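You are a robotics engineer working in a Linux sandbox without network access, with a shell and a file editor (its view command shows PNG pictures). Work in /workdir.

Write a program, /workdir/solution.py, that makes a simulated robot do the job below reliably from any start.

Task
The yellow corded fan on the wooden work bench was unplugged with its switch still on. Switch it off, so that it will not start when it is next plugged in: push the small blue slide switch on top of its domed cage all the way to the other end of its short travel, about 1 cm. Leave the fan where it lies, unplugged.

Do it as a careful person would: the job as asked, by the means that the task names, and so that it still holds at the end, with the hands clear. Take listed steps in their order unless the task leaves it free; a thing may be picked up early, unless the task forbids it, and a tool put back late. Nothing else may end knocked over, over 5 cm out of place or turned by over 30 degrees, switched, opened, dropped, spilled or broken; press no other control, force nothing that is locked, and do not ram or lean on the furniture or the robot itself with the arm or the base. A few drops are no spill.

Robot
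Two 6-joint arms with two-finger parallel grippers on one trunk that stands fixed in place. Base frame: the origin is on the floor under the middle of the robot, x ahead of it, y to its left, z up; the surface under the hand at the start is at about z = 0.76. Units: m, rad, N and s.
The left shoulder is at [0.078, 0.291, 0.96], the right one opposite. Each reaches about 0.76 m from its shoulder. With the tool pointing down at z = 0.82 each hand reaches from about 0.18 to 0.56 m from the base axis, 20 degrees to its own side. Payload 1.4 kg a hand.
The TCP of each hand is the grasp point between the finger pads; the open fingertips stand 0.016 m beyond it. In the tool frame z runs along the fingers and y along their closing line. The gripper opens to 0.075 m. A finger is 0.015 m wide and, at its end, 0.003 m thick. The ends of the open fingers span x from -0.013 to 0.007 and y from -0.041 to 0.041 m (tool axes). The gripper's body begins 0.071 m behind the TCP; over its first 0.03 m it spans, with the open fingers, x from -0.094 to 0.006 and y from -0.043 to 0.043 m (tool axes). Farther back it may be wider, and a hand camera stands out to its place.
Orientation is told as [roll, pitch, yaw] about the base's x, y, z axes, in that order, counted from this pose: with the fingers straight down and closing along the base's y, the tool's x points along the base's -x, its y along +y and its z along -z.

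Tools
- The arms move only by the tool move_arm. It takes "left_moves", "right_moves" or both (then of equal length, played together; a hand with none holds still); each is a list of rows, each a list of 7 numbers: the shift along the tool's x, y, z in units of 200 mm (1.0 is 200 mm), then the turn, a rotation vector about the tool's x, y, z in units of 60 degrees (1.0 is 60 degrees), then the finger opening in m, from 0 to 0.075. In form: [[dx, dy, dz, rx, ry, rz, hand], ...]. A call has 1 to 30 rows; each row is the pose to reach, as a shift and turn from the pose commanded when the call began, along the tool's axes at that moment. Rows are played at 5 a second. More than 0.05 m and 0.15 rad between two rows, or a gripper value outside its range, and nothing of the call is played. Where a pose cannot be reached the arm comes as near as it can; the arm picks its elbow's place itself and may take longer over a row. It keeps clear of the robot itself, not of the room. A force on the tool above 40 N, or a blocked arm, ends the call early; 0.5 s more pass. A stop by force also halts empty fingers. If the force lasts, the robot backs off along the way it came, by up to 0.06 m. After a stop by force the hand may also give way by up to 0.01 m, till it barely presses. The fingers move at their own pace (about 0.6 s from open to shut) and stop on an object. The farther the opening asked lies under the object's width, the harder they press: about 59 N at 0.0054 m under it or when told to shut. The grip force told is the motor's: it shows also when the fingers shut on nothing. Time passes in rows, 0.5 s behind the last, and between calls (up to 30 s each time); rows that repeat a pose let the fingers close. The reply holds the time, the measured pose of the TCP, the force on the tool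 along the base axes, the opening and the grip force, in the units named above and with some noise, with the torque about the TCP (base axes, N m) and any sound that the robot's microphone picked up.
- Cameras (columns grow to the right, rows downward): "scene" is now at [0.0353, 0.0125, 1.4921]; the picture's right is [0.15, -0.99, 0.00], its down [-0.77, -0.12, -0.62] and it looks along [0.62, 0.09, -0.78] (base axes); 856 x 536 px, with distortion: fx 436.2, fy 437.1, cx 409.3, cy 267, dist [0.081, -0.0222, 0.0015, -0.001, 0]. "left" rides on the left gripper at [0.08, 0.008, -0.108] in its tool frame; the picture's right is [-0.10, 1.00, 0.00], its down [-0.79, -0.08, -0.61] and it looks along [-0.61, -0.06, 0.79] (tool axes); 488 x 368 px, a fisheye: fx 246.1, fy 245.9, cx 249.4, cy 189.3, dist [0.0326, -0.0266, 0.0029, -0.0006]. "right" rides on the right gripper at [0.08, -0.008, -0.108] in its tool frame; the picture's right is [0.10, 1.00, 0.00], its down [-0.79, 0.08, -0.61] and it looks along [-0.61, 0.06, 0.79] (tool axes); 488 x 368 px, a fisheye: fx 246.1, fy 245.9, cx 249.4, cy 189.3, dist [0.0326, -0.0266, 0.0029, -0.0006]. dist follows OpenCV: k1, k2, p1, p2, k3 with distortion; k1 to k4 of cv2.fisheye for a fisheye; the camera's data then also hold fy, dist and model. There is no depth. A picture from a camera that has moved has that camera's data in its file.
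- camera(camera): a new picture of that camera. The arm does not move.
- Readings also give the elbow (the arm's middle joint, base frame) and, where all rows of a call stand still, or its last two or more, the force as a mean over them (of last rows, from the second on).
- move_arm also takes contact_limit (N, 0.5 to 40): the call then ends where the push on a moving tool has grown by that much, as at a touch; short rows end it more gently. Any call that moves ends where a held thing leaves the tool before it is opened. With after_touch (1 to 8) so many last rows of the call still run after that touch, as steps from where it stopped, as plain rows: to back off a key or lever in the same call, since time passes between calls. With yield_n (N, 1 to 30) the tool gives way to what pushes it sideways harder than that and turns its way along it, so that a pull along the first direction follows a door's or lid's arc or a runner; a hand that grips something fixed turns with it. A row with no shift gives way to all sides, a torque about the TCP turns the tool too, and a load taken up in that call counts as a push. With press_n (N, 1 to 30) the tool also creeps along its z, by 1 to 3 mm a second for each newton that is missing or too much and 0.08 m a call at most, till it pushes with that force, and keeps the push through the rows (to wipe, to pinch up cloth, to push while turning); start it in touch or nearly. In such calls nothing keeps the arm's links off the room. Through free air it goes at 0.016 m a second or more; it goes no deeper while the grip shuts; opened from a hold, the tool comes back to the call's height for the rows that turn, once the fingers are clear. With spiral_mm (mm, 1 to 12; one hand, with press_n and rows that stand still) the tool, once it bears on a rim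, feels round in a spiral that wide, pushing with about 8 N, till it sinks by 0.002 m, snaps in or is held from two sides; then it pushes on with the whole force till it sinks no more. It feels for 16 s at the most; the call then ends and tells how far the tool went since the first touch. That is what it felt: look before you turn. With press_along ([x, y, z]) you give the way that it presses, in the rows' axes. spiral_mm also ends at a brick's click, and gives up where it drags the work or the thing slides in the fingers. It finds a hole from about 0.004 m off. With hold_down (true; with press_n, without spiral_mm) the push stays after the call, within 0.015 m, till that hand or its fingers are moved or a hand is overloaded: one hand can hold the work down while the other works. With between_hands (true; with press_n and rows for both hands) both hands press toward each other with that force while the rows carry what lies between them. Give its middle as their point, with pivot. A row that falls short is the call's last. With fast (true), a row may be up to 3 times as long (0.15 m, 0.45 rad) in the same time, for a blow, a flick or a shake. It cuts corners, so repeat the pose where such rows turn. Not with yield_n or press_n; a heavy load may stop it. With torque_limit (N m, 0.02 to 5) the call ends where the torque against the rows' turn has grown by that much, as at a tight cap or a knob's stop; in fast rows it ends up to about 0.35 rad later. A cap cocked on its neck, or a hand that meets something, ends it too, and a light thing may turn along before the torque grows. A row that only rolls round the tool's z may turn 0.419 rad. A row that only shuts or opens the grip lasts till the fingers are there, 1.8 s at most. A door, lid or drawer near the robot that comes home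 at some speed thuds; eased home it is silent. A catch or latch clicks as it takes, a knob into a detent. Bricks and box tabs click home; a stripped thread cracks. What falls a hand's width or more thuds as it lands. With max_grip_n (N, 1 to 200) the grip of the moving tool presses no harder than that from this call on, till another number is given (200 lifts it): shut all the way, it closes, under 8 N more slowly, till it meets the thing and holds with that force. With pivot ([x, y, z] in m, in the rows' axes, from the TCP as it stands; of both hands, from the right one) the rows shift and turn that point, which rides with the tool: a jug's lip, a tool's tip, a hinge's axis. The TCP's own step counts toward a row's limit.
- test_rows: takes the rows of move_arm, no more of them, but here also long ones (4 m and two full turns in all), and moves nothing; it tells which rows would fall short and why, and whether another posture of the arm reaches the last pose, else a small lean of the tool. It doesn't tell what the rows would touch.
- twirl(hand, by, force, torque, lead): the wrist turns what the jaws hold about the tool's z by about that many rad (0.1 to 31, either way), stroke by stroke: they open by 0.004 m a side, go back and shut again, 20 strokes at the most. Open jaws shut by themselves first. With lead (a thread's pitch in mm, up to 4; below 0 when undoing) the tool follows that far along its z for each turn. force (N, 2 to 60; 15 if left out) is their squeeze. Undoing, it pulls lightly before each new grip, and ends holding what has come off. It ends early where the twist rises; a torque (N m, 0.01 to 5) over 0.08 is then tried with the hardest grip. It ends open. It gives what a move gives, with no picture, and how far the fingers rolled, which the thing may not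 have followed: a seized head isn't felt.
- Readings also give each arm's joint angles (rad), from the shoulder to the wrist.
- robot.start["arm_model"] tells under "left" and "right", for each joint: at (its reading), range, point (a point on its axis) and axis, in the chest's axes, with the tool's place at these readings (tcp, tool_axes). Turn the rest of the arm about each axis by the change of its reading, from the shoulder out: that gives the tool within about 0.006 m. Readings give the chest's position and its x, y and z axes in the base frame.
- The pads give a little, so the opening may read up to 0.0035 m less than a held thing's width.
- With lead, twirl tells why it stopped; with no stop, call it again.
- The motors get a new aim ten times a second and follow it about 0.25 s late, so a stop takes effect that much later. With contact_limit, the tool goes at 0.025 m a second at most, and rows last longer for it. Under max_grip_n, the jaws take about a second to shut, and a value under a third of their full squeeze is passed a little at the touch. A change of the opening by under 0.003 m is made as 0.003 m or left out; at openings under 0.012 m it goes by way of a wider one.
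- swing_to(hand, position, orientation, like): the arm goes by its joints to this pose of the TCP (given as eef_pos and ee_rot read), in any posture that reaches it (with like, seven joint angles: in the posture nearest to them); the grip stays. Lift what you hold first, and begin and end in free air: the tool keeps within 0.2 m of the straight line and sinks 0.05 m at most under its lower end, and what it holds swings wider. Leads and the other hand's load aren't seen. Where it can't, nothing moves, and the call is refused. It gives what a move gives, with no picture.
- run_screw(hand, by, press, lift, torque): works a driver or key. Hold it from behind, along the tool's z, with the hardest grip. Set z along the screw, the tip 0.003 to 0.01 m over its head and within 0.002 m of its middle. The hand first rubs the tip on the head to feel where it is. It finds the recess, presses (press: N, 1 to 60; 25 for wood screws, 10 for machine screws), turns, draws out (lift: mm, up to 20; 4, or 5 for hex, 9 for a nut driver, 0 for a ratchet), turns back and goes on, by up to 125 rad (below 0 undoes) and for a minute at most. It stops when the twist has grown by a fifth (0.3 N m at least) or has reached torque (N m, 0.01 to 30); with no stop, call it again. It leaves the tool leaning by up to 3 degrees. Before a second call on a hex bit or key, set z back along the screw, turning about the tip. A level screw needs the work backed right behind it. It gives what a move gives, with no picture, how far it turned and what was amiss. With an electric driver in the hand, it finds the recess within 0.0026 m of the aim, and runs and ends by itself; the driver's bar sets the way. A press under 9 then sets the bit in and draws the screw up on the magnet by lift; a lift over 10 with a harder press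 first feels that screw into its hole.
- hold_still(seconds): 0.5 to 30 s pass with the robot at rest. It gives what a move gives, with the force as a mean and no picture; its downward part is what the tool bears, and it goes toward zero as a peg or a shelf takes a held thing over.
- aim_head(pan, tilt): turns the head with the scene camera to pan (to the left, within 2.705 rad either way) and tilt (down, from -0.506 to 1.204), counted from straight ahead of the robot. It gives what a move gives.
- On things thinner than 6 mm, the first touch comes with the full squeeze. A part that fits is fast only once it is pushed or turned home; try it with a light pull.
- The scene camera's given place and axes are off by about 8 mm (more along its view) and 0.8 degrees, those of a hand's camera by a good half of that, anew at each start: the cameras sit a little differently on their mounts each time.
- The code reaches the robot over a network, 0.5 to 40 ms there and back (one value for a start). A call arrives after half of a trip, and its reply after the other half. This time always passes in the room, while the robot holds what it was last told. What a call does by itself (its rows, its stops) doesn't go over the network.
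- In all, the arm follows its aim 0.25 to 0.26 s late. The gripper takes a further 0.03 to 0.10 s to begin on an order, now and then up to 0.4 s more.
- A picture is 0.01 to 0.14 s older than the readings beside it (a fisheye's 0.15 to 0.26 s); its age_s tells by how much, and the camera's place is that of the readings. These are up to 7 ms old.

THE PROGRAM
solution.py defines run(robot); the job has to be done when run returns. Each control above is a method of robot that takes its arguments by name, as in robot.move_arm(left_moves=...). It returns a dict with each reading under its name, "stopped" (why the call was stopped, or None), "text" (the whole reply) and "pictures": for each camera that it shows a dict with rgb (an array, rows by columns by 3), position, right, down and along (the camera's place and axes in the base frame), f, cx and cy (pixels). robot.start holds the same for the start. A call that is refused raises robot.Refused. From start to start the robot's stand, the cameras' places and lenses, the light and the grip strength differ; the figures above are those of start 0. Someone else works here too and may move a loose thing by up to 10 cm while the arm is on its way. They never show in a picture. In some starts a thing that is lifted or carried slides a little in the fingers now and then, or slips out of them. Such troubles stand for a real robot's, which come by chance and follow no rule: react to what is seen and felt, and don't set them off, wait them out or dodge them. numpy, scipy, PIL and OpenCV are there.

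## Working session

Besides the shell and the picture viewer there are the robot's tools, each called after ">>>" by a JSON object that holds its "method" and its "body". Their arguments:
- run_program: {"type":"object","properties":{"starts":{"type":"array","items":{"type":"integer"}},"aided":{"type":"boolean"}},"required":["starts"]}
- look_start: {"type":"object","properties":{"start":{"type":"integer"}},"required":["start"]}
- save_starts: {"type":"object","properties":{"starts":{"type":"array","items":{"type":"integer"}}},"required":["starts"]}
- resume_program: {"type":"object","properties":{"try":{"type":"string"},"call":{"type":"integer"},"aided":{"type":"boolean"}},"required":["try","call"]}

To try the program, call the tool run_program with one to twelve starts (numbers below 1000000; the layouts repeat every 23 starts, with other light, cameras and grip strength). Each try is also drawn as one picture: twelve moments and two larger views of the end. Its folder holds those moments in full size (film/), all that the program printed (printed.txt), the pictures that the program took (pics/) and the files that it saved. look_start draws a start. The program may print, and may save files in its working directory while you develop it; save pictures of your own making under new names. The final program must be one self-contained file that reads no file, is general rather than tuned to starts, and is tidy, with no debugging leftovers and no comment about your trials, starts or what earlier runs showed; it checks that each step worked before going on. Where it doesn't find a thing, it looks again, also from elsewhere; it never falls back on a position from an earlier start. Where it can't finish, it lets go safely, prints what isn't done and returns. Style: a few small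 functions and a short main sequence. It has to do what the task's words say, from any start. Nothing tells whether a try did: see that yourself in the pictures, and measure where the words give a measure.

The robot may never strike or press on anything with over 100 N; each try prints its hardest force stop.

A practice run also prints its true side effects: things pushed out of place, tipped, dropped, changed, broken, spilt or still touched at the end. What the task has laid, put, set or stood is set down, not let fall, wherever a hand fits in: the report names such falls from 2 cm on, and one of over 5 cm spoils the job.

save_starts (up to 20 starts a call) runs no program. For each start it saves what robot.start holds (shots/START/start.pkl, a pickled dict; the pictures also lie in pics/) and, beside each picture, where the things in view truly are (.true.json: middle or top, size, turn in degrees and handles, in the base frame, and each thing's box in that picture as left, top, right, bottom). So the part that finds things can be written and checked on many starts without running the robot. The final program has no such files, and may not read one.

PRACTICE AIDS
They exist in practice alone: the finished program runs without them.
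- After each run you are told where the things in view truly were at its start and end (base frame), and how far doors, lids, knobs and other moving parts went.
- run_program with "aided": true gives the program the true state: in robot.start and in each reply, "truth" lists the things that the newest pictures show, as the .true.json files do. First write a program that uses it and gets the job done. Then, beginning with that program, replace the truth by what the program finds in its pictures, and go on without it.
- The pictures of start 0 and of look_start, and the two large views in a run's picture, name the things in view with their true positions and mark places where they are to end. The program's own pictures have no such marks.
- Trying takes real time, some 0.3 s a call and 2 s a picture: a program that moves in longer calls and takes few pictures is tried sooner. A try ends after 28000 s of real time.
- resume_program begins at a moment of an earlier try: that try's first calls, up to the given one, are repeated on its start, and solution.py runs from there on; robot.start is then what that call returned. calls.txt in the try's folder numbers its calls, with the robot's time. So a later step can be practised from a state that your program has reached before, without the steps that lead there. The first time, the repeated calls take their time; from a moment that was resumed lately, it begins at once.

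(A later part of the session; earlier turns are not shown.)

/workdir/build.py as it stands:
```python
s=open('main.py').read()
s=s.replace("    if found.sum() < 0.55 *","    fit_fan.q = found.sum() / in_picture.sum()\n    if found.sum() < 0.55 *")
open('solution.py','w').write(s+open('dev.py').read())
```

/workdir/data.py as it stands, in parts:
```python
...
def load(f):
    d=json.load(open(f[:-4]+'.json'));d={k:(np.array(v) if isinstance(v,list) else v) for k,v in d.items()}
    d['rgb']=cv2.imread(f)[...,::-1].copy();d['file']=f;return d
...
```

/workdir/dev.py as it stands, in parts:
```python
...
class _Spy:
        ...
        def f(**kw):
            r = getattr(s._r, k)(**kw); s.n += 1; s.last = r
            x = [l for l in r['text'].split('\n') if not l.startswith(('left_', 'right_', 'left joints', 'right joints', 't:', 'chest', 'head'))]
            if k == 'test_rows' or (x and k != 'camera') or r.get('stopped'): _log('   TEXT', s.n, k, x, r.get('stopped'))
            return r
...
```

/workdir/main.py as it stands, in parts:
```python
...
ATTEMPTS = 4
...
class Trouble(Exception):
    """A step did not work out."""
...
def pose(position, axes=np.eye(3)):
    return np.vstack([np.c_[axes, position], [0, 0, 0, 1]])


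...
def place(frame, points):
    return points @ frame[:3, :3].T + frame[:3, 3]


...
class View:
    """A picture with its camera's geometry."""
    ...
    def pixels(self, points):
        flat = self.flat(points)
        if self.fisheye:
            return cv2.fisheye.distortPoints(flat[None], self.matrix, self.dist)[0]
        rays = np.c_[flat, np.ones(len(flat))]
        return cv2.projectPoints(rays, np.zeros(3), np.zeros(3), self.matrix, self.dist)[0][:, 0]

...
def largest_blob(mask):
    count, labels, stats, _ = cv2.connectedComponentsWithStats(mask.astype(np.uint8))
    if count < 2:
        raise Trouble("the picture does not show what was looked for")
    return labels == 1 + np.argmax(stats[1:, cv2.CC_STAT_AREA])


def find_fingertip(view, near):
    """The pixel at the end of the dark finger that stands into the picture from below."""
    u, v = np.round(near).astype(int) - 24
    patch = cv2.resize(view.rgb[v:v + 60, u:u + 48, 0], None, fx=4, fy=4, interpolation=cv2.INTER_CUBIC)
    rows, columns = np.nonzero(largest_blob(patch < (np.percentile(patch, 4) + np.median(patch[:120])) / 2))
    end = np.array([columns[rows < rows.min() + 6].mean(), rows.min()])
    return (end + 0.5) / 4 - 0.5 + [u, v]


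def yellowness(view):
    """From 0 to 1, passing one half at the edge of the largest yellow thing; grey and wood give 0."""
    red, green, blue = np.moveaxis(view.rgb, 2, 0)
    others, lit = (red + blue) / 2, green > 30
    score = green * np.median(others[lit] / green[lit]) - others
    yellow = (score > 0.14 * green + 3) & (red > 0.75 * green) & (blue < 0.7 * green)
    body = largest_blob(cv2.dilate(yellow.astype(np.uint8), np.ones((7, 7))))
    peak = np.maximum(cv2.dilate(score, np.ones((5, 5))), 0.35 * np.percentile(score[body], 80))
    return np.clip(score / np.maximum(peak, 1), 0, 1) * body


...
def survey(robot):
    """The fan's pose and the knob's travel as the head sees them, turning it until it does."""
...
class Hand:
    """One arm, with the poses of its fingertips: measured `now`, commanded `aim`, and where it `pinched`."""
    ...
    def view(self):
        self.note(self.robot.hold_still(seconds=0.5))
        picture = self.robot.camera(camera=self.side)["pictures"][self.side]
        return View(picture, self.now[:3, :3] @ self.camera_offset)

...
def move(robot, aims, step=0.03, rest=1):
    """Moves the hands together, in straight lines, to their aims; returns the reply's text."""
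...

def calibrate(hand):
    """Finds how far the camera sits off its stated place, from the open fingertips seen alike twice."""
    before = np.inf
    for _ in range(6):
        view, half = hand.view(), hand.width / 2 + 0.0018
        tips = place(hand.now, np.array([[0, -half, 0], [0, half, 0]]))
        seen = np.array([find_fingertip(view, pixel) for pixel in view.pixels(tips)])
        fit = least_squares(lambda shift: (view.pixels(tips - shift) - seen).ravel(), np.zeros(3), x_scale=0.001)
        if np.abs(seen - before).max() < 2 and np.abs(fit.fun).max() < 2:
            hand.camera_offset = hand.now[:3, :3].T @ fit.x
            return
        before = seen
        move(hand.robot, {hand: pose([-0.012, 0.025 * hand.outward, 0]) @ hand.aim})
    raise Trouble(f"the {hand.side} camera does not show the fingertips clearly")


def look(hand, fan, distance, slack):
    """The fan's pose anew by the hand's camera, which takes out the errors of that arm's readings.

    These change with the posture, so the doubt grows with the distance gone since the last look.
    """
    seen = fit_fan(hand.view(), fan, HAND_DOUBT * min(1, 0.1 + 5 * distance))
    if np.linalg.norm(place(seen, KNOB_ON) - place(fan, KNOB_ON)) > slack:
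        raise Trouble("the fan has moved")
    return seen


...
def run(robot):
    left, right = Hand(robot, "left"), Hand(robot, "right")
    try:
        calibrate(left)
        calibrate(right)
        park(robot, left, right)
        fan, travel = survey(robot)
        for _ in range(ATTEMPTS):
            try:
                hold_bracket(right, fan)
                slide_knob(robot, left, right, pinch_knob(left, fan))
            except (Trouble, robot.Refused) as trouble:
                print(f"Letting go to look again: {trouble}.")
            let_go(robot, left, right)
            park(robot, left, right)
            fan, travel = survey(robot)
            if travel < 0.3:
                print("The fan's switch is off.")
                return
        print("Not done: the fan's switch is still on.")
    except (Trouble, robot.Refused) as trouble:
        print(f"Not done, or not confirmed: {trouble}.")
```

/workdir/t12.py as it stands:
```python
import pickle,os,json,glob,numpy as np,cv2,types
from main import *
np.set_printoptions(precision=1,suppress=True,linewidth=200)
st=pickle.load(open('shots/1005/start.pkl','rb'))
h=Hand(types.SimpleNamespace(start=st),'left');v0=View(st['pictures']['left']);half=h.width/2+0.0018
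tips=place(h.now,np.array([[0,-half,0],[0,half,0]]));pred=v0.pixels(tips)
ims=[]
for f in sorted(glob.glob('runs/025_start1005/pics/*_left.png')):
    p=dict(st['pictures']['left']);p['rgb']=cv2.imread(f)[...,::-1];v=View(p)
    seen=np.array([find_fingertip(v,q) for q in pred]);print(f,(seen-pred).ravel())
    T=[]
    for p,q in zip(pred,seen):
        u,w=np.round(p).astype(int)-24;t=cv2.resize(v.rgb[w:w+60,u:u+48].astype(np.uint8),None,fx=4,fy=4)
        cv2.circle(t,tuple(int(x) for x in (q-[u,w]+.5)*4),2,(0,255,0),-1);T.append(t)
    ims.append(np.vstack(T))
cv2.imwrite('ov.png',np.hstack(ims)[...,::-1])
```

View /workdir/ov.png

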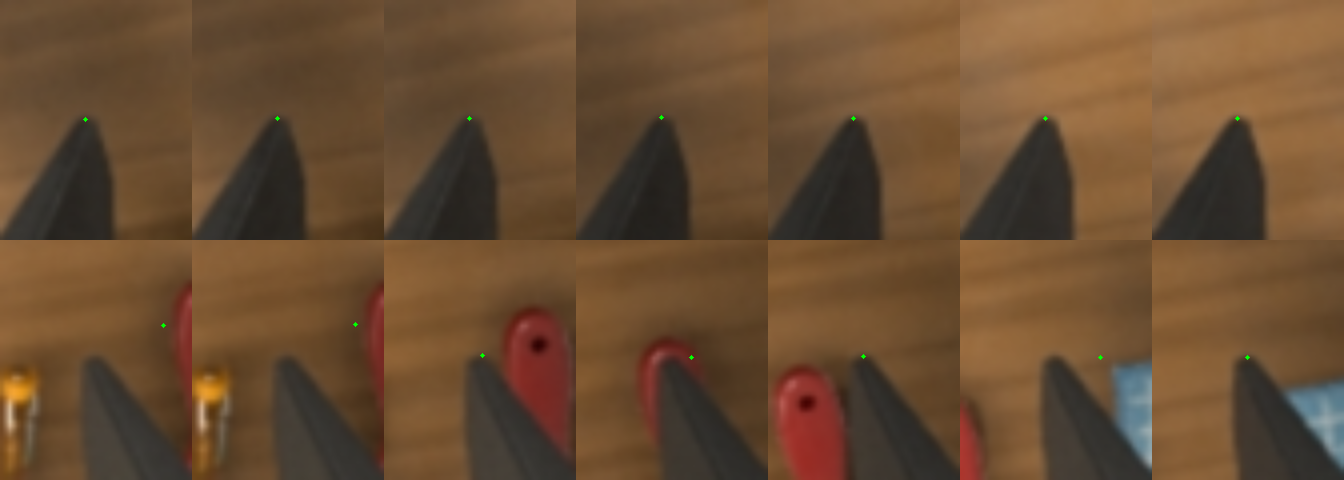

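View /workdir/runs/025_start1005/pics/008_left.png

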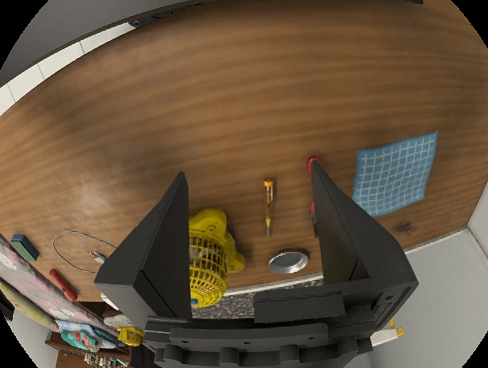

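```bash
cd /workdir && python3 - <<'E'
s=open('main.py').read()
old=s[s.index('def find_fingertip'):s.index('def yellowness')]
new='''def find_fingertip(view, near):
    """The pixel at the end of the dark, colourless finger that stands into the picture from below."""
    u, v = np.round(near).astype(int) - 24
    patch = cv2.resize(view.rgb[v:v + 60, u:u + 48], None, fx=4, fy=4, interpolation=cv2.INTER_CUBIC)
    vivid = 2 * patch.max(axis=2) - patch.min(axis=2)
    rows, columns = np.nonzero(largest_blob(vivid < (np.percentile(vivid, 4) + np.median(vivid[:120])) / 2))
    end = np.array([columns[rows < rows.min() + 6].mean(), rows.min()])
    return (end + 0.5) / 4 - 0.5 + [u, v]


'''
open('main.py','w').write(s.replace(old,new))
E
python3 t12.py; python3 t11.py
```

```text
runs/025_start1005/pics/000_left.png [-3.6  5.5 -0.9  5.1]
runs/025_start1005/pics/002_left.png [-3.5  5.5 -0.9  5.1]
runs/025_start1005/pics/005_left.png [-3.5  5.5 -0.3  5.1]
runs/025_start1005/pics/008_left.png [-3.5  5.2 -0.7  5.6]
runs/025_start1005/pics/012_left.png [-3.5  5.5 -0.9  5.1]
runs/025_start1005/pics/015_left.png [-3.6  5.5 12.2  5.1]
runs/025_start1005/pics/019_left.png [-3.4  5.5 -0.8  5.3]
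scene 1004 the yellow thing in view does not match the fan
scene 1006 the yellow thing in view does not match the fan
scene 1007 the yellow thing in view does not match the fan
scene 1027 the yellow thing in view does not match the fan
scene 1029 the yellow thing in view does not match the fan
scene 1032 the yellow thing in view does not match the fan
scene 1036 the yellow thing in view does not match the fan
scene 1037 the yellow thing in view does not match the fan
scene 1039 the fan is not where it was expected
scene 1042 the yellow thing in view does not match the fan
scene 1047 the yellow thing in view does not match the fan
scene 1048 the yellow thing in view does not match the fan
scene 1053 the yellow thing in view does not match the fan
scene 1058 the yellow thing in view does not match the fan
resid max [0.8 0.8 0.9 1.4 2.8 3.6] offset mean [ 0.1 -0.6  1.2] sd [4.1 2.8 4.6] max [10.5  8.4 15.8] px max [13.4 14.  17.6 21.5]
[[1018.     1.     2.8   -9.6   -8.4   13.5   21.5]
 [1029.     1.     1.4   -4.2    2.1   -1.     8.3]
 [1037.     1.     0.    -6.3    2.9   15.8   14. ]
 [1038.     1.     3.6   -2.4   -5.9    7.    12.8]]
fan range [ 606. -139.  843.   -7.] [655.  84. 843.   7.]
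46 [-25.4  -9.8  -1.5   0.9] [19.8 26.2  1.7  1.3]
```

View /workdir/ov.png

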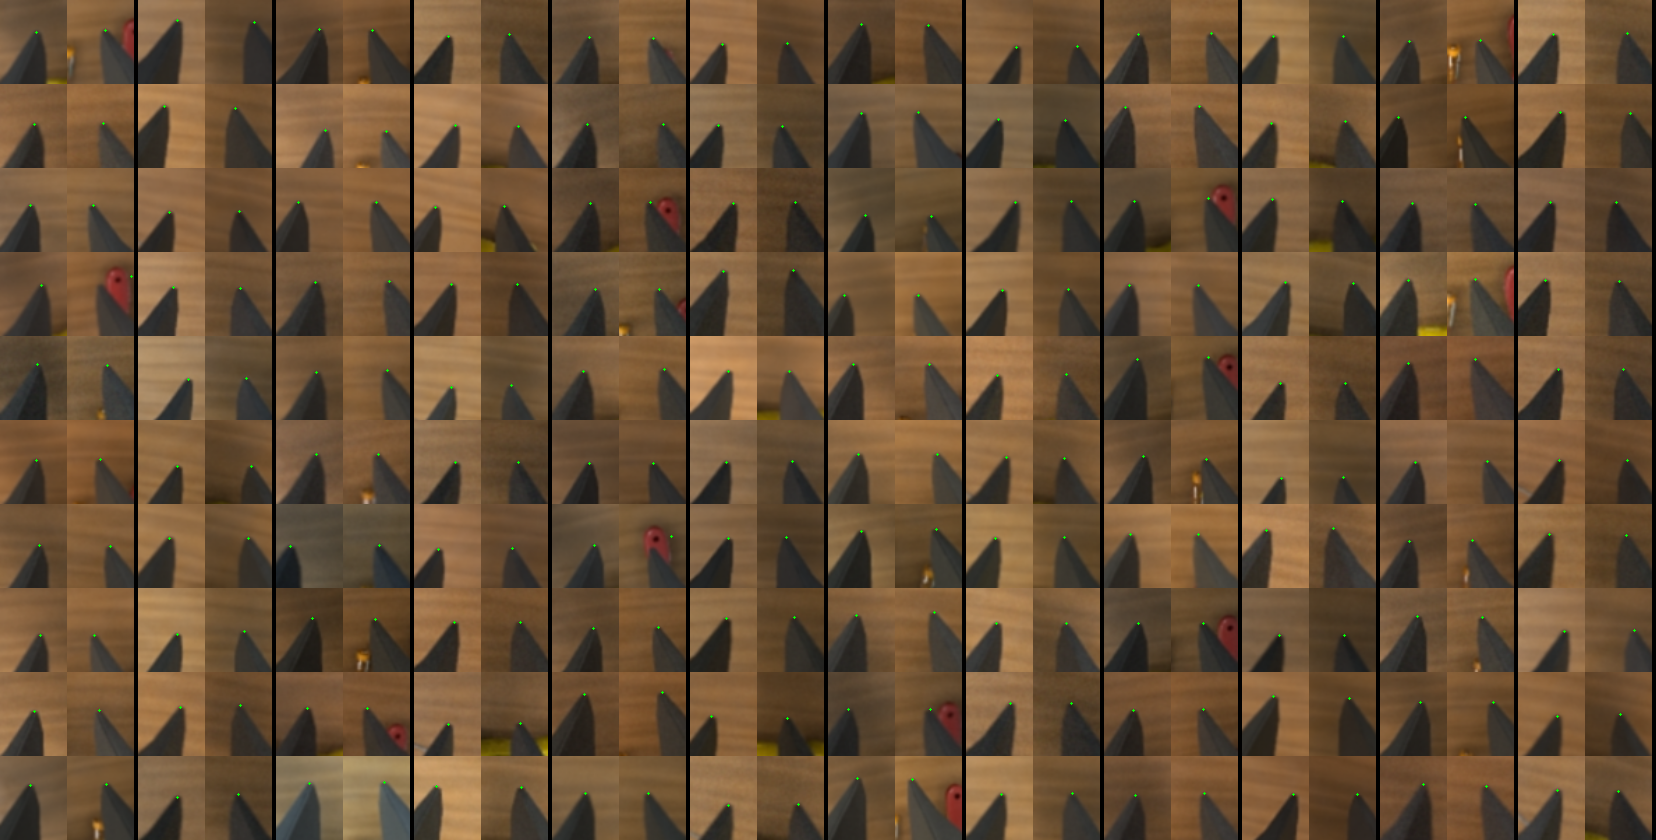

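```bash
cd /workdir && cat > t13.py <<'E'
import pickle,numpy as np,cv2,types
from main import *
np.set_printoptions(precision=2,suppress=True,linewidth=200)
M={'R':lambda p:p[...,0],'vivid':lambda p:2*p.max(2)-p.min(2),'2R-B':lambda p:2*p[...,0]-p[...,2],'R-B':lambda p:p[...,0]-p[...,2]}
def tip(m,near):
    u,v=np.round(near).astype(int)-24
    p=cv2.resize(m[v:v+60,u:u+48],None,fx=4,fy=4,interpolation=cv2.INTER_CUBIC)
    lo,hi=np.percentile(p,4),np.median(p[:120])
    r,c=np.nonzero(largest_blob(p<(lo+hi)/2));e=np.array([c[r<r.min()+6].mean(),r.min()])
    return (e+.5)/4-.5+[u,v],lo,hi
out={k:[] for k in M}
for s in list(range(1000,1060)):
    st=pickle.load(open(f'shots/{s}/start.pkl','rb'))
    for side in ('left','right'):
        h=Hand(types.SimpleNamespace(start=st),side);view=View(st['pictures'][side]);half=h.width/2+0.0018
        for p in view.pixels(place(h.now,np.array([[0,-half,0],[0,half,0]]))):
            R={k:tip(f(view.rgb),p) for k,f in M.items()};ref=np.median([r[0] for r in R.values()],axis=0)
            for k,(q,lo,hi) in R.items():
                m=M[k](view.rgb);u,v=np.round(ref).astype(int)
                out[k].append([s,*(q-ref),(m[v+3,u]-lo)/(hi-lo),(m[v-3,u]-lo)/(hi-lo)])
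for k,o in out.items():
    o=np.array(o);e=np.abs(o[:,1:3]).max(1)
    print(k,'bad',o[e>1.5,0],'med',np.median(o[:,1:3],axis=0),'sd',o[e<1.5,1:3].std(0),'finger hi',np.sort(o[:,3])[-5:],'bg lo',np.sort(o[:,4])[:5])
E
python3 t13.py
```

```text
R bad [1005. 1014. 1018. 1038.] med [0.02 0.  ] sd [0.07 0.12] finger hi [0.22 0.23 0.24 0.47 0.5 ] bg lo [0.47 0.49 0.74 0.77 0.77]
vivid bad [1018. 1038.] med [0. 0.] sd [0.01 0.06] finger hi [0.15 0.16 0.21 0.53 0.56] bg lo [0.54 0.55 0.77 0.78 0.8 ]
2R-B bad [1018. 1038.] med [0. 0.] sd [0.01 0.03] finger hi [0.14 0.15 0.16 0.56 0.56] bg lo [0.54 0.58 0.77 0.78 0.8 ]
R-B bad [1018. 1038.] med [-0.06  0.25] sd [0.12 0.14] finger hi [0.14 0.15 0.15 0.62 0.66] bg lo [0.62 0.68 0.8  0.8  0.81]
```

```bash
cd /workdir && python3 - <<'E'
s=open('main.py').read()
old=s[s.index('def find_fingertip'):s.index('def yellowness')]
new='''def find_fingertip(warmth, near):
    """The pixel at the end of the grey finger that stands into the picture from below, before the wood."""
    u, v = np.round(near).astype(int) - 24
    patch = cv2.resize(warmth[v:v + 60, u:u + 48], None, fx=4, fy=4, interpolation=cv2.INTER_CUBIC)
    rows, columns = np.nonzero(largest_blob(patch < (np.percentile(patch, 4) + np.median(patch[:120])) / 2))
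    end = np.array([columns[rows < rows.min() + 6].mean(), rows.min()])
    return (end + 0.5) / 4 - 0.5 + [u, v]


'''
s=s.replace(old,new)
old=s[s.index('def calibrate'):s.index('def look(')]
new='''def calibrate(hand):
    """Finds how far the camera sits off its stated place, from the open fingertips seen alike twice.

    They stay put in the picture as the hand moves, so each pixel's warmest colour rubs out shadows and clutter.
    """
    before, warmth = np.inf, -np.inf
    for _ in range(6):
        view, half = hand.view(), hand.width / 2 + 0.0018
        warmth = np.maximum(warmth, 2 * view.rgb[..., 0] - view.rgb[..., 2])
        tips = place(hand.now, np.array([[0, -half, 0], [0, half, 0]]))
        seen = np.array([find_fingertip(warmth, pixel) for pixel in view.pixels(tips)])
        fit = least_squares(lambda shift: (view.pixels(tips - shift) - seen).ravel(), np.zeros(3), x_scale=0.001)
        if np.abs(seen - before).max() < 2 and np.abs(fit.fun).max() < 3:
            hand.camera_offset = hand.now[:3, :3].T @ fit.x
            return
        before = seen
        move(hand.robot, {hand: pose([-0.012, 0.025 * hand.outward, 0]) @ hand.aim})
    raise Trouble(f"the {hand.side} camera does not show the fingertips clearly")


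'''
s=s.replace(old,new)
open('main.py','w').write(s)
E
cat > t12.py <<'E'
import pickle,os,json,glob,numpy as np,cv2,types
from main import *
np.set_printoptions(precision=1,suppress=True,linewidth=200)
for s,n in ((1005,7),(1018,4),(1014,3),(1037,3),(1055,3)):
    st=pickle.load(open(f'shots/{s}/start.pkl','rb'))
    h=Hand(types.SimpleNamespace(start=st),'left');v0=View(st['pictures']['left']);half=h.width/2+0.0018
    tips=place(h.now,np.array([[0,-half,0],[0,half,0]]));pred=v0.pixels(tips);w=-np.inf
    for f in sorted(glob.glob(f'runs/025_start{s}/pics/*_left.png'))[1:n]:
        p=dict(st['pictures']['left']);p['rgb']=cv2.imread(f)[...,::-1];v=View(p)
        w=np.maximum(w,2*v.rgb[...,0]-v.rgb[...,2])
        seen=np.array([find_fingertip(w,q) for q in pred]);print(f,w.dtype,(seen-pred).ravel())
E
python3 t12.py; python3 build.py
```

```text
runs/025_start1005/pics/002_left.png float32 [-3.5  5.5 -0.9  5.1]
runs/025_start1005/pics/005_left.png float32 [-3.5  5.5 -0.7  4.8]
runs/025_start1005/pics/008_left.png float32 [-3.5  5.2 -0.6  5.3]
runs/025_start1005/pics/012_left.png float32 [-3.5  5.5 -0.6  5.3]
runs/025_start1005/pics/015_left.png float32 [-3.6  5.5 -0.8  5.3]
runs/025_start1005/pics/019_left.png float32 [-3.4  5.5 -0.8  5.3]
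runs/025_start1018/pics/002_left.png float32 [ 5.4 -0.2 21.6 -6.4]
runs/025_start1018/pics/005_left.png float32 [ 5.3 -0.2  0.2 -0.2]
runs/025_start1018/pics/009_left.png float32 [ 5.3 -0.2  0.3 -0.2]
runs/025_start1014/pics/002_left.png float32 [ 2.9  1.1 -2.4  0.2]
runs/025_start1014/pics/005_left.png float32 [ 2.9  1.1 -2.4  0.2]
runs/025_start1037/pics/002_left.png float32 [-14.1   6.5   1.8   5.4]
runs/025_start1037/pics/005_left.png float32 [-14.    6.2   1.9   5.4]
runs/025_start1055/pics/002_left.png float32 [-0.6 -4.8  5.6 -5.3]
runs/025_start1055/pics/005_left.png float32 [-0.5 -4.8  5.6 -5.3]
```

>>> {"method": "run_program", "body": {"starts": [1005,1038,1029,1049]}}

```text
start 1005: the program ran to its end; ended at 75 s after 76 calls; force stops 0; side effects: none; picture: runs/026_start1005/film.png
truly, at the start (base frame, m): desk fan switch middle [0.633, 0.066, 0.905], slid to 0.012 (shut 0.0, open 0.012); tester screwdriver middle [0.546, 0.235, 0.768], turned -4.0 degrees; desk fan motor cage middle [0.63, 0.043, 0.843], turned 6.0 degrees; paint brush middle [0.536, 0.343, 0.768], turned 11.0 degrees; desk fan impeller middle [0.629, 0.052, 0.797], turned to -0.0 degrees (shut 0.0, open 360.0); desk fan middle [0.629, 0.052, 0.776], turned 6.0 degrees; spares drawer middle [0.432, -0.267, 0.644], slid to 0.0 (shut 0.0, open 0.32)
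truly, at the end (base frame, m): desk fan switch middle [0.619, 0.069, 0.905], slid to 0.0 (shut 0.0, open 0.012); tester screwdriver middle [0.546, 0.235, 0.768], turned -4.0 degrees; paint brush middle [0.536, 0.343, 0.768], turned 11.0 degrees; dust cloth middle [0.51, 0.519, 0.761], its own corners [[0.391, 0.601, 0.761], [0.424, 0.408, 0.761], [0.62, 0.44, 0.761], [0.586, 0.633, 0.761]], 100% lying open; desk fan cord middle [0.64, -0.226, 0.784]; sponge middle [0.591, -0.516, 0.776]; desk fan plug middle [0.649, -0.229, 0.767], turned 106.0 degrees; desk fan screw 4 middle [0.56, -0.028, 0.792], turned 6.0 degrees; desk fan motor cage middle [0.628, 0.047, 0.843], turned 6.0 degrees; spray bottle trigger middle [0.729, 0.48, 0.985], turned to -0.0 degrees (shut 0.0, open 20.0)
truly, parts that move: desk fan switch slides from 0 (shut) to 12 (open) mm: 12 at the start, -0 to 12 on the way, 0 at the end; desk fan impeller turns from 0 (shut) to 360 (open) degrees: -0 at the start, -0 to -0 on the way, 0 at the end; spares drawer slides from 0 (shut) to 320 (open) mm: 0 at the start, 0 to 0 on the way, 0 at the end; spray bottle trigger turns from 0 (shut) to 20 (open) degrees: -0 at the start, -0 to -0 on the way, -0 at the end
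The fan's switch is off.

start 1038: the program ran to its end; ended at 71 s after 71 calls; force stops 0; side effects: none; picture: runs/026_start1038/film.png
truly, at the start (base frame, m): desk fan switch middle [0.64, 0.079, 0.905], slid to 0.012 (shut 0.0, open 0.012); tester screwdriver middle [0.557, 0.25, 0.768], turned -5.0 degrees; paint brush middle [0.548, 0.358, 0.768], turned 10.0 degrees; desk fan motor cage middle [0.636, 0.056, 0.843], turned 5.0 degrees; desk fan impeller middle [0.635, 0.065, 0.797], turned to -0.0 degrees (shut 0.0, open 360.0); desk fan middle [0.635, 0.065, 0.776], turned 5.0 degrees; dust cloth middle [0.526, 0.534, 0.761], its own corners [[0.408, 0.618, 0.761], [0.438, 0.425, 0.761], [0.634, 0.454, 0.761], [0.604, 0.647, 0.761]], 100% lying open
truly, at the end (base frame, m): desk fan switch middle [0.625, 0.082, 0.905], slid to 0.0 (shut 0.0, open 0.012); tester screwdriver middle [0.557, 0.25, 0.768], turned -5.0 degrees; paint brush middle [0.548, 0.358, 0.768], turned 10.0 degrees; dust cloth middle [0.526, 0.534, 0.761], its own corners [[0.408, 0.618, 0.761], [0.438, 0.425, 0.761], [0.634, 0.454, 0.761], [0.604, 0.647, 0.761]], 100% lying open; desk fan cord middle [0.641, -0.213, 0.784]; spares drawer middle [0.432, -0.25, 0.644], slid to 0.0 (shut 0.0, open 0.32); sponge middle [0.587, -0.502, 0.776]; desk fan motor cage middle [0.633, 0.059, 0.843], turned 5.0 degrees; desk fan plug middle [0.651, -0.216, 0.767], turned 105.0 degrees; desk fan screw 4 middle [0.564, -0.014, 0.792], turned 5.0 degrees
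truly, parts that move: desk fan switch slides from 0 (shut) to 12 (open) mm: 12 at the start, -0 to 12 on the way, 0 at the end; desk fan impeller turns from 0 (shut) to 360 (open) degrees: -0 at the start, -0.1 to -0 on the way, -0.1 at the end; spares drawer slides from 0 (shut) to 320 (open) mm: 0 at the start, 0 to 0 on the way, 0 at the end; spray bottle trigger turns from 0 (shut) to 20 (open) degrees: -0 at the start, -0 to -0 on the way, -0 at the end
The fan's switch is off.

start 1029: the program ran to its end; ended at 93 s after 97 calls; force stops 0; side effects: none; picture: runs/026_start1029/film.png
truly, at the start (base frame, m): desk fan switch middle [0.661, -0.021, 0.905], slid to 0.012 (shut 0.0, open 0.012); tester screwdriver middle [0.589, 0.155, 0.768], turned -9.0 degrees; desk fan motor cage middle [0.655, -0.044, 0.843], turned 1.0 degrees; tool drawer middle [0.418, 0.255, 0.644], slid to 0.0 (shut 0.0, open 0.32); paint brush middle [0.588, 0.264, 0.768], turned 6.0 degrees
truly, at the end (base frame, m): desk fan switch middle [0.645, -0.019, 0.905], slid to 0.0 (shut 0.0, open 0.012); paint brush middle [0.588, 0.264, 0.768], turned 6.0 degrees; tester screwdriver middle [0.589, 0.155, 0.768], turned -9.0 degrees; dust cloth middle [0.578, 0.441, 0.761], its own corners [[0.466, 0.533, 0.761], [0.483, 0.338, 0.761], [0.68, 0.353, 0.761], [0.664, 0.548, 0.761]], 100% lying open; desk fan screw 4 middle [0.579, -0.111, 0.792], turned 2.0 degrees; desk fan cord middle [0.641, -0.312, 0.784]; tool drawer middle [0.418, 0.255, 0.644], slid to 0.0 (shut 0.0, open 0.32); spares drawer middle [0.431, -0.335, 0.644], slid to 0.0 (shut 0.0, open 0.32); desk fan plug middle [0.651, -0.316, 0.767], turned 101.0 degrees
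truly, parts that move: desk fan switch slides from 0 (shut) to 12 (open) mm: 12 at the start, -0 to 12 on the way, 0 at the end; tool drawer slides from 0 (shut) to 320 (open) mm: 0 at the start, 0 to 0 on the way, 0 at the end; spares drawer slides from 0 (shut) to 320 (open) mm: 0 at the start, 0 to 0 on the way, 0 at the end; desk fan impeller turns from 0 (shut) to 360 (open) degrees: -0 at the start, -0.6 to 0.1 on the way, -0.6 at the end; spray bottle trigger turns from 0 (shut) to 20 (open) degrees: -0 at the start, -0 to -0 on the way, -0 at the end
The fan's switch is off.

start 1049: the program ran to its end; ended at 67 s after 65 calls; force stops 0; side effects: none; picture: runs/026_start1049/film.png
truly, at the start (base frame, m): desk fan switch middle [0.619, 0.0, 0.905], slid to 0.012 (shut 0.0, open 0.012); tester screwdriver middle [0.556, 0.179, 0.768], turned -12.0 degrees; desk fan motor cage middle [0.612, -0.023, 0.843], turned -2.0 degrees; paint brush middle [0.561, 0.288, 0.768], turned 3.0 degrees; desk fan cord middle [0.585, -0.291, 0.784]; desk fan impeller middle [0.612, -0.014, 0.797], turned to -0.0 degrees (shut 0.0, open 360.0); desk fan plug middle [0.594, -0.295, 0.767], turned 98.0 degrees; desk fan middle [0.612, -0.014, 0.776], turned -2.0 degrees
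truly, at the end (base frame, m): desk fan switch middle [0.606, 0.004, 0.905], slid to 0.0 (shut 0.0, open 0.012); tester screwdriver middle [0.556, 0.179, 0.768], turned -12.0 degrees; paint brush middle [0.561, 0.288, 0.768], turned 3.0 degrees; desk fan cord middle [0.585, -0.291, 0.784]; desk fan plug middle [0.594, -0.295, 0.767], turned 98.0 degrees; desk fan screw 4 middle [0.534, -0.085, 0.792], turned -1.0 degrees; dust cloth middle [0.559, 0.465, 0.761], its own corners [[0.452, 0.563, 0.761], [0.459, 0.367, 0.761], [0.657, 0.372, 0.761], [0.65, 0.568, 0.761]], 100% lying open; sponge middle [0.497, -0.571, 0.776]; desk fan motor cage middle [0.611, -0.02, 0.843], turned -1.0 degrees
truly, parts that move: desk fan switch slides from 0 (shut) to 12 (open) mm: 12 at the start, -0 to 12 on the way, 0 at the end; desk fan impeller turns from 0 (shut) to 360 (open) degrees: -0 at the start, -0.2 to -0 on the way, -0.2 at the end; spray bottle trigger turns from 0 (shut) to 20 (open) degrees: -0 at the start, -0 to -0 on the way, -0 at the end
The fan's switch is off.
```

```bash
cd /workdir && python3 summ.py 026; grep -v '^ move' runs/026_start1029/log.txt | cut -c1-220
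```

```text
026_start1005 | r n5 [ -53.7 -103.5  103.6] q0.87 g7.6 off14 F7 | l n8 [  8.6  14.8 141.5] q0.77 g13.0 off22 F15 | steps 10 lean ['-0.2'] moved [-2.1  3.7] -0.1 tr ['0.95', '-0.03'] ["'heard: click'"]
026_start1029 | r n5 [ -53.4 -103.7  103.5] q0.87 g7.6 off36 F14 | l n13 [  7.7  10.3 142.7] q0.76 g12.7 off40 F19 | steps 16 lean ['-0.2'] moved [-3.2  2.4] 1.1 tr ['1.06', '0.09'] ["'heard: click'"]
026_start1038 | r n5 [ -53.4 -104.6  103.6] q0.90 g7.6 off18 F7 | l n5 [  9.8  13.3 142.1] q0.81 g12.6 off25 F13 | steps 11 lean ['-0.2'] moved [-2.7  3.6] 0.2 tr ['0.99', '-0.02'] ["'heard: click'"]
026_start1049 | r n4 [ -52.  -107.3  102.3] q0.90 g7.7 off22 F9 | l n5 [  9.8  13.7 141.7] q0.79 g13.0 off23 F14 | steps 11 lean ['-0.2'] moved [-1.7  3.1] 0.2 tr ['0.99', '-0.02'] ["'heard: click'"]
SURVEY [663.6 -45.  756.2] yaw 1.2 q 1.00 travel 1.06 
LOOK 17 r tip [-148.3 -119.6  169.3] [ -3.  -41.4   1.8] q 0.94 shift [-12.7  15.8  12.5] 
LOOK 20 r tip [-85.6 -96.1 122.7] [  0.9 -51.1  -1.3] q 0.93 shift [ 0.6 -5.1 -0.8] 
LOOK 23 r tip [ -86.  -105.3  116.5] [  0.2 -50.8   0. ] q 0.95 shift [-0.2  0.1  0.5] 
LOOK 26 r tip [ -63.2 -103.8  107.5] [  0.4 -50.8  -0.3] q 0.92 shift [ 0.  -1.6 -0.3] 
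LOOK 29 r tip [ -53.4 -103.7  103.5] [ -0.7 -50.3   0.4] q 0.87 shift [ 0.3 -0.7 -0.5] 
LOOK 33 l tip [-73.9  51.5 201.7] [  7.6 -49.3 -19.4] q 0.93 shift [-6.7 -0.2 20.2] 
   TEXT 34 test_rows ['every row is in reach'] None
LEAN [0, -1.1, -0.2]
LOOK 37 l tip [ -4.4  14.1 178.2] [  0.9 -61.8 -11.9] q 0.78 shift [-4.   1.8 -1.8] 
LOOK 40 l tip [  9.2   6.  156.8] [  0.8 -63.1 -11.8] q 0.81 shift [ 0.3  4.9 -2.2] 
LOOK 43 l tip [ 10.1  13.  143.7] [  0.5 -63.  -11.8] q 0.76 shift [0.4 1.1 1.7] 
LOOK 46 l tip [  9.   14.9 145. ] [  0.3 -62.  -11.8] q 0.82 shift [-0.4 -0.1  0.8] 
LOOK 49 l tip [ 10.4  13.7 155.4] [  0.1 -62.8 -11.9] q 0.83 shift [-0.2 -1.  -0.2] 
LOOK 52 l tip [ 12.   15.1 149.9] [ -0.2 -63.5 -11.1] q 0.88 shift [-1.8 -2.1  0.1] 
LOOK 55 l tip [ 11.   13.5 147.8] [ -1.2 -63.4 -10.1] q 0.92 shift [-0.6 -0.5 -0.2] 
LOOK 58 l tip [  8.5  12.3 144.9] [ -0.6 -63.7 -10.7] q 0.81 shift [ 0.4  0.1 -0.1] 
LOOK 61 l tip [  6.6  12.7 143.6] [  0.  -63.3 -11.3] q 0.78 shift [ 0.6  0.7 -0.5] 
LOOK 64 l tip [  9.3  10.1 149.3] [ -0.2 -63.5 -11.5] q 0.86 shift [ 0.9  1.1 -1. ] 
LOOK 67 l tip [  8.7  10.3 145.7] [  0.1 -63.6 -11.8] q 0.80 shift [0.5 0.6 0.2] 
LOOK 70 l tip [  7.7  10.3 142.7] [  0.6 -63.2 -12.3] q 0.80 shift [ 0.4  1.3 -0.2] 
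   TEXT 86 move_arm ['heard: click'] None
SURVEY [660.4 -42.6 756.6] yaw 2.3 q 1.00 travel 0.09 
```

```bash
cd /workdir && sed -n '/LEAN/,$p' runs/026_start1029/log.txt | cut -c1-200 | grep -v ' r now' | head -60; ls runs/026_start1029/pics | grep left.png
```

```text
LEAN [0, -1.1, -0.2]
 move 35 l now [647.5 -24.3 952. ] [-13.3 -64.3   3.1] aim-now [ 3.9 -0.8 -2.6] [-0.5 -0.2  0.7] F [-6.8  4.8 -0.2] gap 34.3 q3 1.08
LOOK 37 l tip [ -4.4  14.1 178.2] [  0.9 -61.8 -11.9] q 0.78 shift [-4.   1.8 -1.8] 
 move 38 l now [662.5 -29.2 930.2] [-15.2 -65.4   4.9] aim-now [ 3.2  0.9 -3.7] [-0.2 -0.2  0.1] F [-7.7  3.9 -0.2] gap 34.3 q3 1.05
LOOK 40 l tip [  9.2   6.  156.8] [  0.8 -63.1 -11.8] q 0.81 shift [ 0.3  4.9 -2.2] 
 move 41 l now [663.9 -22.8 918. ] [-15.2 -65.2   4.6] aim-now [1.4 1.1 5.3] [-1.  -0.3  0.7] F [ 3.9 -3.5  0.4] gap 34.3 q3 1.10
LOOK 43 l tip [ 10.1  13.  143.7] [  0.5 -63.  -11.8] q 0.76 shift [0.4 1.1 1.7] 
 move 44 l now [662.  -22.6 919.8] [-15.2 -64.7   4.2] aim-now [ 1.9  2.2 14.2] [-1.5 -0.8  1.5] F [-5.8  5.  -1.2] gap 34.3 q3 1.10
LOOK 46 l tip [  9.   14.9 145. ] [  0.3 -62.  -11.8] q 0.82 shift [-0.4 -0.1  0.8] 
 move 47 l now [663.4 -21.4 930.5] [-15.9 -65.5   4.9] aim-now [ 0.2  0.3 13.2] [-1.8 -1.   1.9] F [ 9.8 -6.6 -1.4] gap 34.3 q3 1.09
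LOOK 49 l tip [ 10.4  13.7 155.4] [  0.1 -62.8 -11.9] q 0.83 shift [-0.2 -1.  -0.2] 
 move 50 l now [662.8 -23.5 924.3] [-16.6 -66.1   5.7] aim-now [-0.1  0.   6.6] [-1.6 -0.5  1.8] F [-2.9  2.3 -1.1] gap 34.3 q3 1.12
LOOK 52 l tip [ 12.   15.1 149.9] [ -0.2 -63.5 -11.1] q 0.88 shift [-1.8 -2.1  0.1] 
 move 53 l now [661.7 -25.5 922.5] [-17.4 -66.2   6.6] aim-now [-1.5 -1.1  1.3] [-0.1 -0.1  0.2] F [ 2.9 -1.2  0.9] gap 34.3 q3 1.13
LOOK 55 l tip [ 11.   13.5 147.8] [ -1.2 -63.4 -10.1] q 0.92 shift [-0.6 -0.5 -0.2] 
 move 56 l now [659.7 -27.  919.6] [-16.6 -66.2   5.8] aim-now [-1.3 -0.8 -1.1] [ 0.6  0.2 -0.7] F [1.5 0.4 0. ] gap 34.3 q3 1.14
LOOK 58 l tip [  8.5  12.3 144.9] [ -0.6 -63.7 -10.7] q 0.81 shift [ 0.4  0.1 -0.1] 
 move 59 l now [658.2 -26.5 917.9] [-15.7 -65.7   4.7] aim-now [ 0.7 -0.9 -1.9] [ 0.7  0.2 -0.9] F [-7.1  4.  -2.4] gap 34.3 q3 1.14
LOOK 61 l tip [  6.6  12.7 143.6] [  0.  -63.3 -11.3] q 0.78 shift [ 0.6  0.7 -0.5] 
 move 62 l now [661.9 -26.9 922.8] [-15.9 -65.9   4.8] aim-now [-0.5 -0.2 -7.8] [ 1.1  0.7 -1.3] F [-6.5  3.   0.1] gap 34.3 q3 1.11
LOOK 64 l tip [  9.3  10.1 149.3] [ -0.2 -63.5 -11.5] q 0.86 shift [ 0.9  1.1 -1. ] 
 move 65 l now [661.9 -26.5 919.4] [-15.6 -65.7   4.6] aim-now [ -0.7   1.4 -11.5] [ 1.2  1.  -1.4] F [ 0.4 -0.2  1.7] gap 34.3 q3 1.11
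LOOK 67 l tip [  8.7  10.3 145.7] [  0.1 -63.6 -11.8] q 0.80 shift [0.5 0.6 0.2] 
 move 68 l now [661.3 -25.5 916.2] [-15.1 -65.2   4.1] aim-now [  0.1   2.8 -11.9] [ 0.9  1.1 -0.9] F [-2.8  1.5  1.1] gap 34.3 q3 1.11
LOOK 70 l tip [  7.7  10.3 142.7] [  0.6 -63.2 -12.3] q 0.80 shift [ 0.4  1.3 -0.2] 
 move 71 l now [661.4 -23.6 915. ] [-14.8 -65.2   4.3] aim-now [  0.    0.9 -10.7] [ 0.6  1.1 -1. ] F [-3.8  1.6 -0.2] gap 12.7 q3 1.11
 move 72 l now [661.3 -24.5 915.5] [-15.5 -65.3   5.2] aim-now [ -2.8   1.7 -11.2] [ 1.4  1.2 -2. ] F [ 5.9 -5.1  1.9] gap 12.7 q3 1.11
 move 73 l now [661.1 -24.5 915.6] [-16.8 -65.7   6.4] aim-now [ -5.6   2.5 -11.8] [ 3.3  1.7 -4. ] F [ 7.8 -5.   0.8] gap 12.6 q3 1.13
 move 74 l now [661.  -24.7 915.8] [-16.9 -65.7   6.5] aim-now [ -8.6   3.4 -12.6] [ 5.2  2.3 -6.1] F [ 8.4 -6.1  0.2] gap 12.6 q3 1.13
 move 75 l now [660.5 -25.4 916.1] [-17.1 -65.8   6.6] aim-now [-11.1   5.1 -13.8] [ 7.3  3.  -8. ] F [ 9.5 -7.9  0.4] gap 12.6 q3 1.14
 move 76 l now [660.2 -25.3 915.7] [-17.2 -65.9   6.6] aim-now [-13.9   6.6 -14.6] [ 9.2  3.8 -9.9] F [ 7.1 -4.4 -0.2] gap 12.6 q3 1.15
 move 77 l now [659.5 -25.7 915.7] [-16.8 -65.7   6.2] aim-now [-16.2   8.4 -15.4] [ 10.7   4.5 -11.2] F [ 6.7 -4.8 -0.9] gap 12.6 q3 1.14
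 move 78 l now [658.7 -25.7 915.9] [-16.4 -65.7   5.9] aim-now [-18.4  10.3 -16.4] [ 11.7   5.2 -12.3] F [ 9.3 -6.6 -0.8] gap 12.6 q3 1.14
 move 79 l now [657.6 -24.4 915.8] [-15.6 -65.4   5.3] aim-now [-20.4  10.8 -17.2] [ 12.1   5.5 -12.8] F [ 8.7 -6.1  1. ] gap 12.6 q3 1.15
 move 80 l now [654.8 -21.5 915.7] [-14.4 -65.    4.6] aim-now [-20.6   8.4 -18.1] [ 11.4   5.3 -12.8] F [10.8 -6.4  0.1] gap 12.7 q3 1.16
 move 81 l now [652.7 -18.6 915.4] [-13.9 -64.9   4.3] aim-now [-21.4   3.  -18.7] [ 10.7   5.  -13. ] F [10.9 -5.6 -0.7] gap 12.7 q3 1.18
 move 82 l now [652.2 -19.  915.9] [-14.5 -65.3   4.8] aim-now [-23.7  -2.1 -19.9] [ 10.7   5.  -13.8] F [16.5 -9.9  0.3] gap 12.7 q3 1.19
 move 83 l now [651.7 -19.6 915.7] [-14.7 -65.4   4.9] aim-now [-25.9  -6.6 -20.9] [ 10.7   5.2 -14.4] F [11.2 -5.   0.6] gap 12.7 q3 1.20
 move 84 l now [651.4 -20.1 915.3] [-14.7 -65.4   4.9] aim-now [-28.4 -10.6 -21.5] [ 10.5   5.3 -15. ] F [10.  -2.8  0. ] gap 12.7 q3 1.20
 move 85 l now [650.  -21.2 915.2] [-14.5 -65.4   4.6] aim-now [-29.8 -13.6 -22.1] [ 10.2   5.5 -15.2] F [4.  1.6 0.5] gap 12.7 q3 1.20
   TEXT 86 move_arm ['heard: click'] None
 move 86 l now [643.9 -29.  915.4] [-12.9 -65.2   1.8] aim-now [-26.6  -8.8 -22.8] [  8.2   5.5 -12.7] F [10.9 -5.   0.9] gap 13.0 q3 1.21
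 move 87 l now [643.1 -27.9 915.7] [-15.  -66.1   3.8] aim-now [-29.   -5.4 -23.9] [  8.8   6.1 -12.6] F [12.8 -7.  -0.4] gap 12.9 q3 1.25
 move 88 l now [644.8 -25.  916.3] [-15.5 -66.2   5. ] aim-now [-1.7 -2.9 -0.6] [ 0.5  0.1 -1.2] F [ 3.3 -3.7  0.5] gap 12.7 q3 1.25
 move 89 l now [644.2 -26.1 915.8] [-15.7 -66.2   5. ] aim-now [-1.1 -1.8 -0.2] [ 0.7  0.2 -1.2] F [-0.3  0.4 -0.6] gap 33.8 q3 1.25
 move 90 l now [583.2   0.8 967.9] [-15.1 -65.9   3.6] aim-now [-3.   0.4  5.3] [ 0.1 -0.2  0.2] F [ 4.3 -2.6 -0.3] gap 33.8 q3 1.57
 move 94 l now [ 330.7  299.7 1026.8] [ -0.  -28.3 -11.2] aim-now [-0.7  0.3  3.2] [ 0.  -0.3 -0.3] F [ 2.4 -1.2 -1.1] gap 33.8 q3 1.83
SURVEY [660.4 -42.6 756.6] yaw 2.3 q 1.00 travel 0.09 
000_left.png
002_left.png
005_left.png
037_left.png
042_left.png
045_left.png
049_left.png
052_left.png
056_left.png
059_left.png
063_left.png
066_left.png
069_left.png
073_left.png
076_left.png
080_left.png
```

```bash
cd /workdir && python3 - <<'E'
s=open('main.py').read()
s=s.replace("""        fan, travel = survey(robot)
        for _ in range(ATTEMPTS):""","""        fan, _ = survey(robot)
        for _ in range(ATTEMPTS):""")
open('main.py','w').write(s)
E
cp main.py solution.py && python3 -m pyflakes solution.py 2>/dev/null; python3 -c "import solution" && wc solution.py && grep -n -E 'open\(|_log|truth|#' solution.py; awk 'length>120' solution.py
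```

```text
  425  2356 19298 solution.py
13:TIP = np.array([0.0065, 0.0, 0.0155])  # lower corner of the fingertips, in the tool's axes
15:# The fan's axes: origin on the bench under the cage, x along the switch from off to on,
16:# y away from the bracket, z up.
21:# How far a fitted pose may stray: shift, turn about the camera, turn of the fan on the bench.
30:# ---------------------------------------------------------------- geometry
71:# ---------------------------------------------------------------- seeing
209:# ---------------------------------------------------------------- moving
327:# ---------------------------------------------------------------- the job
```

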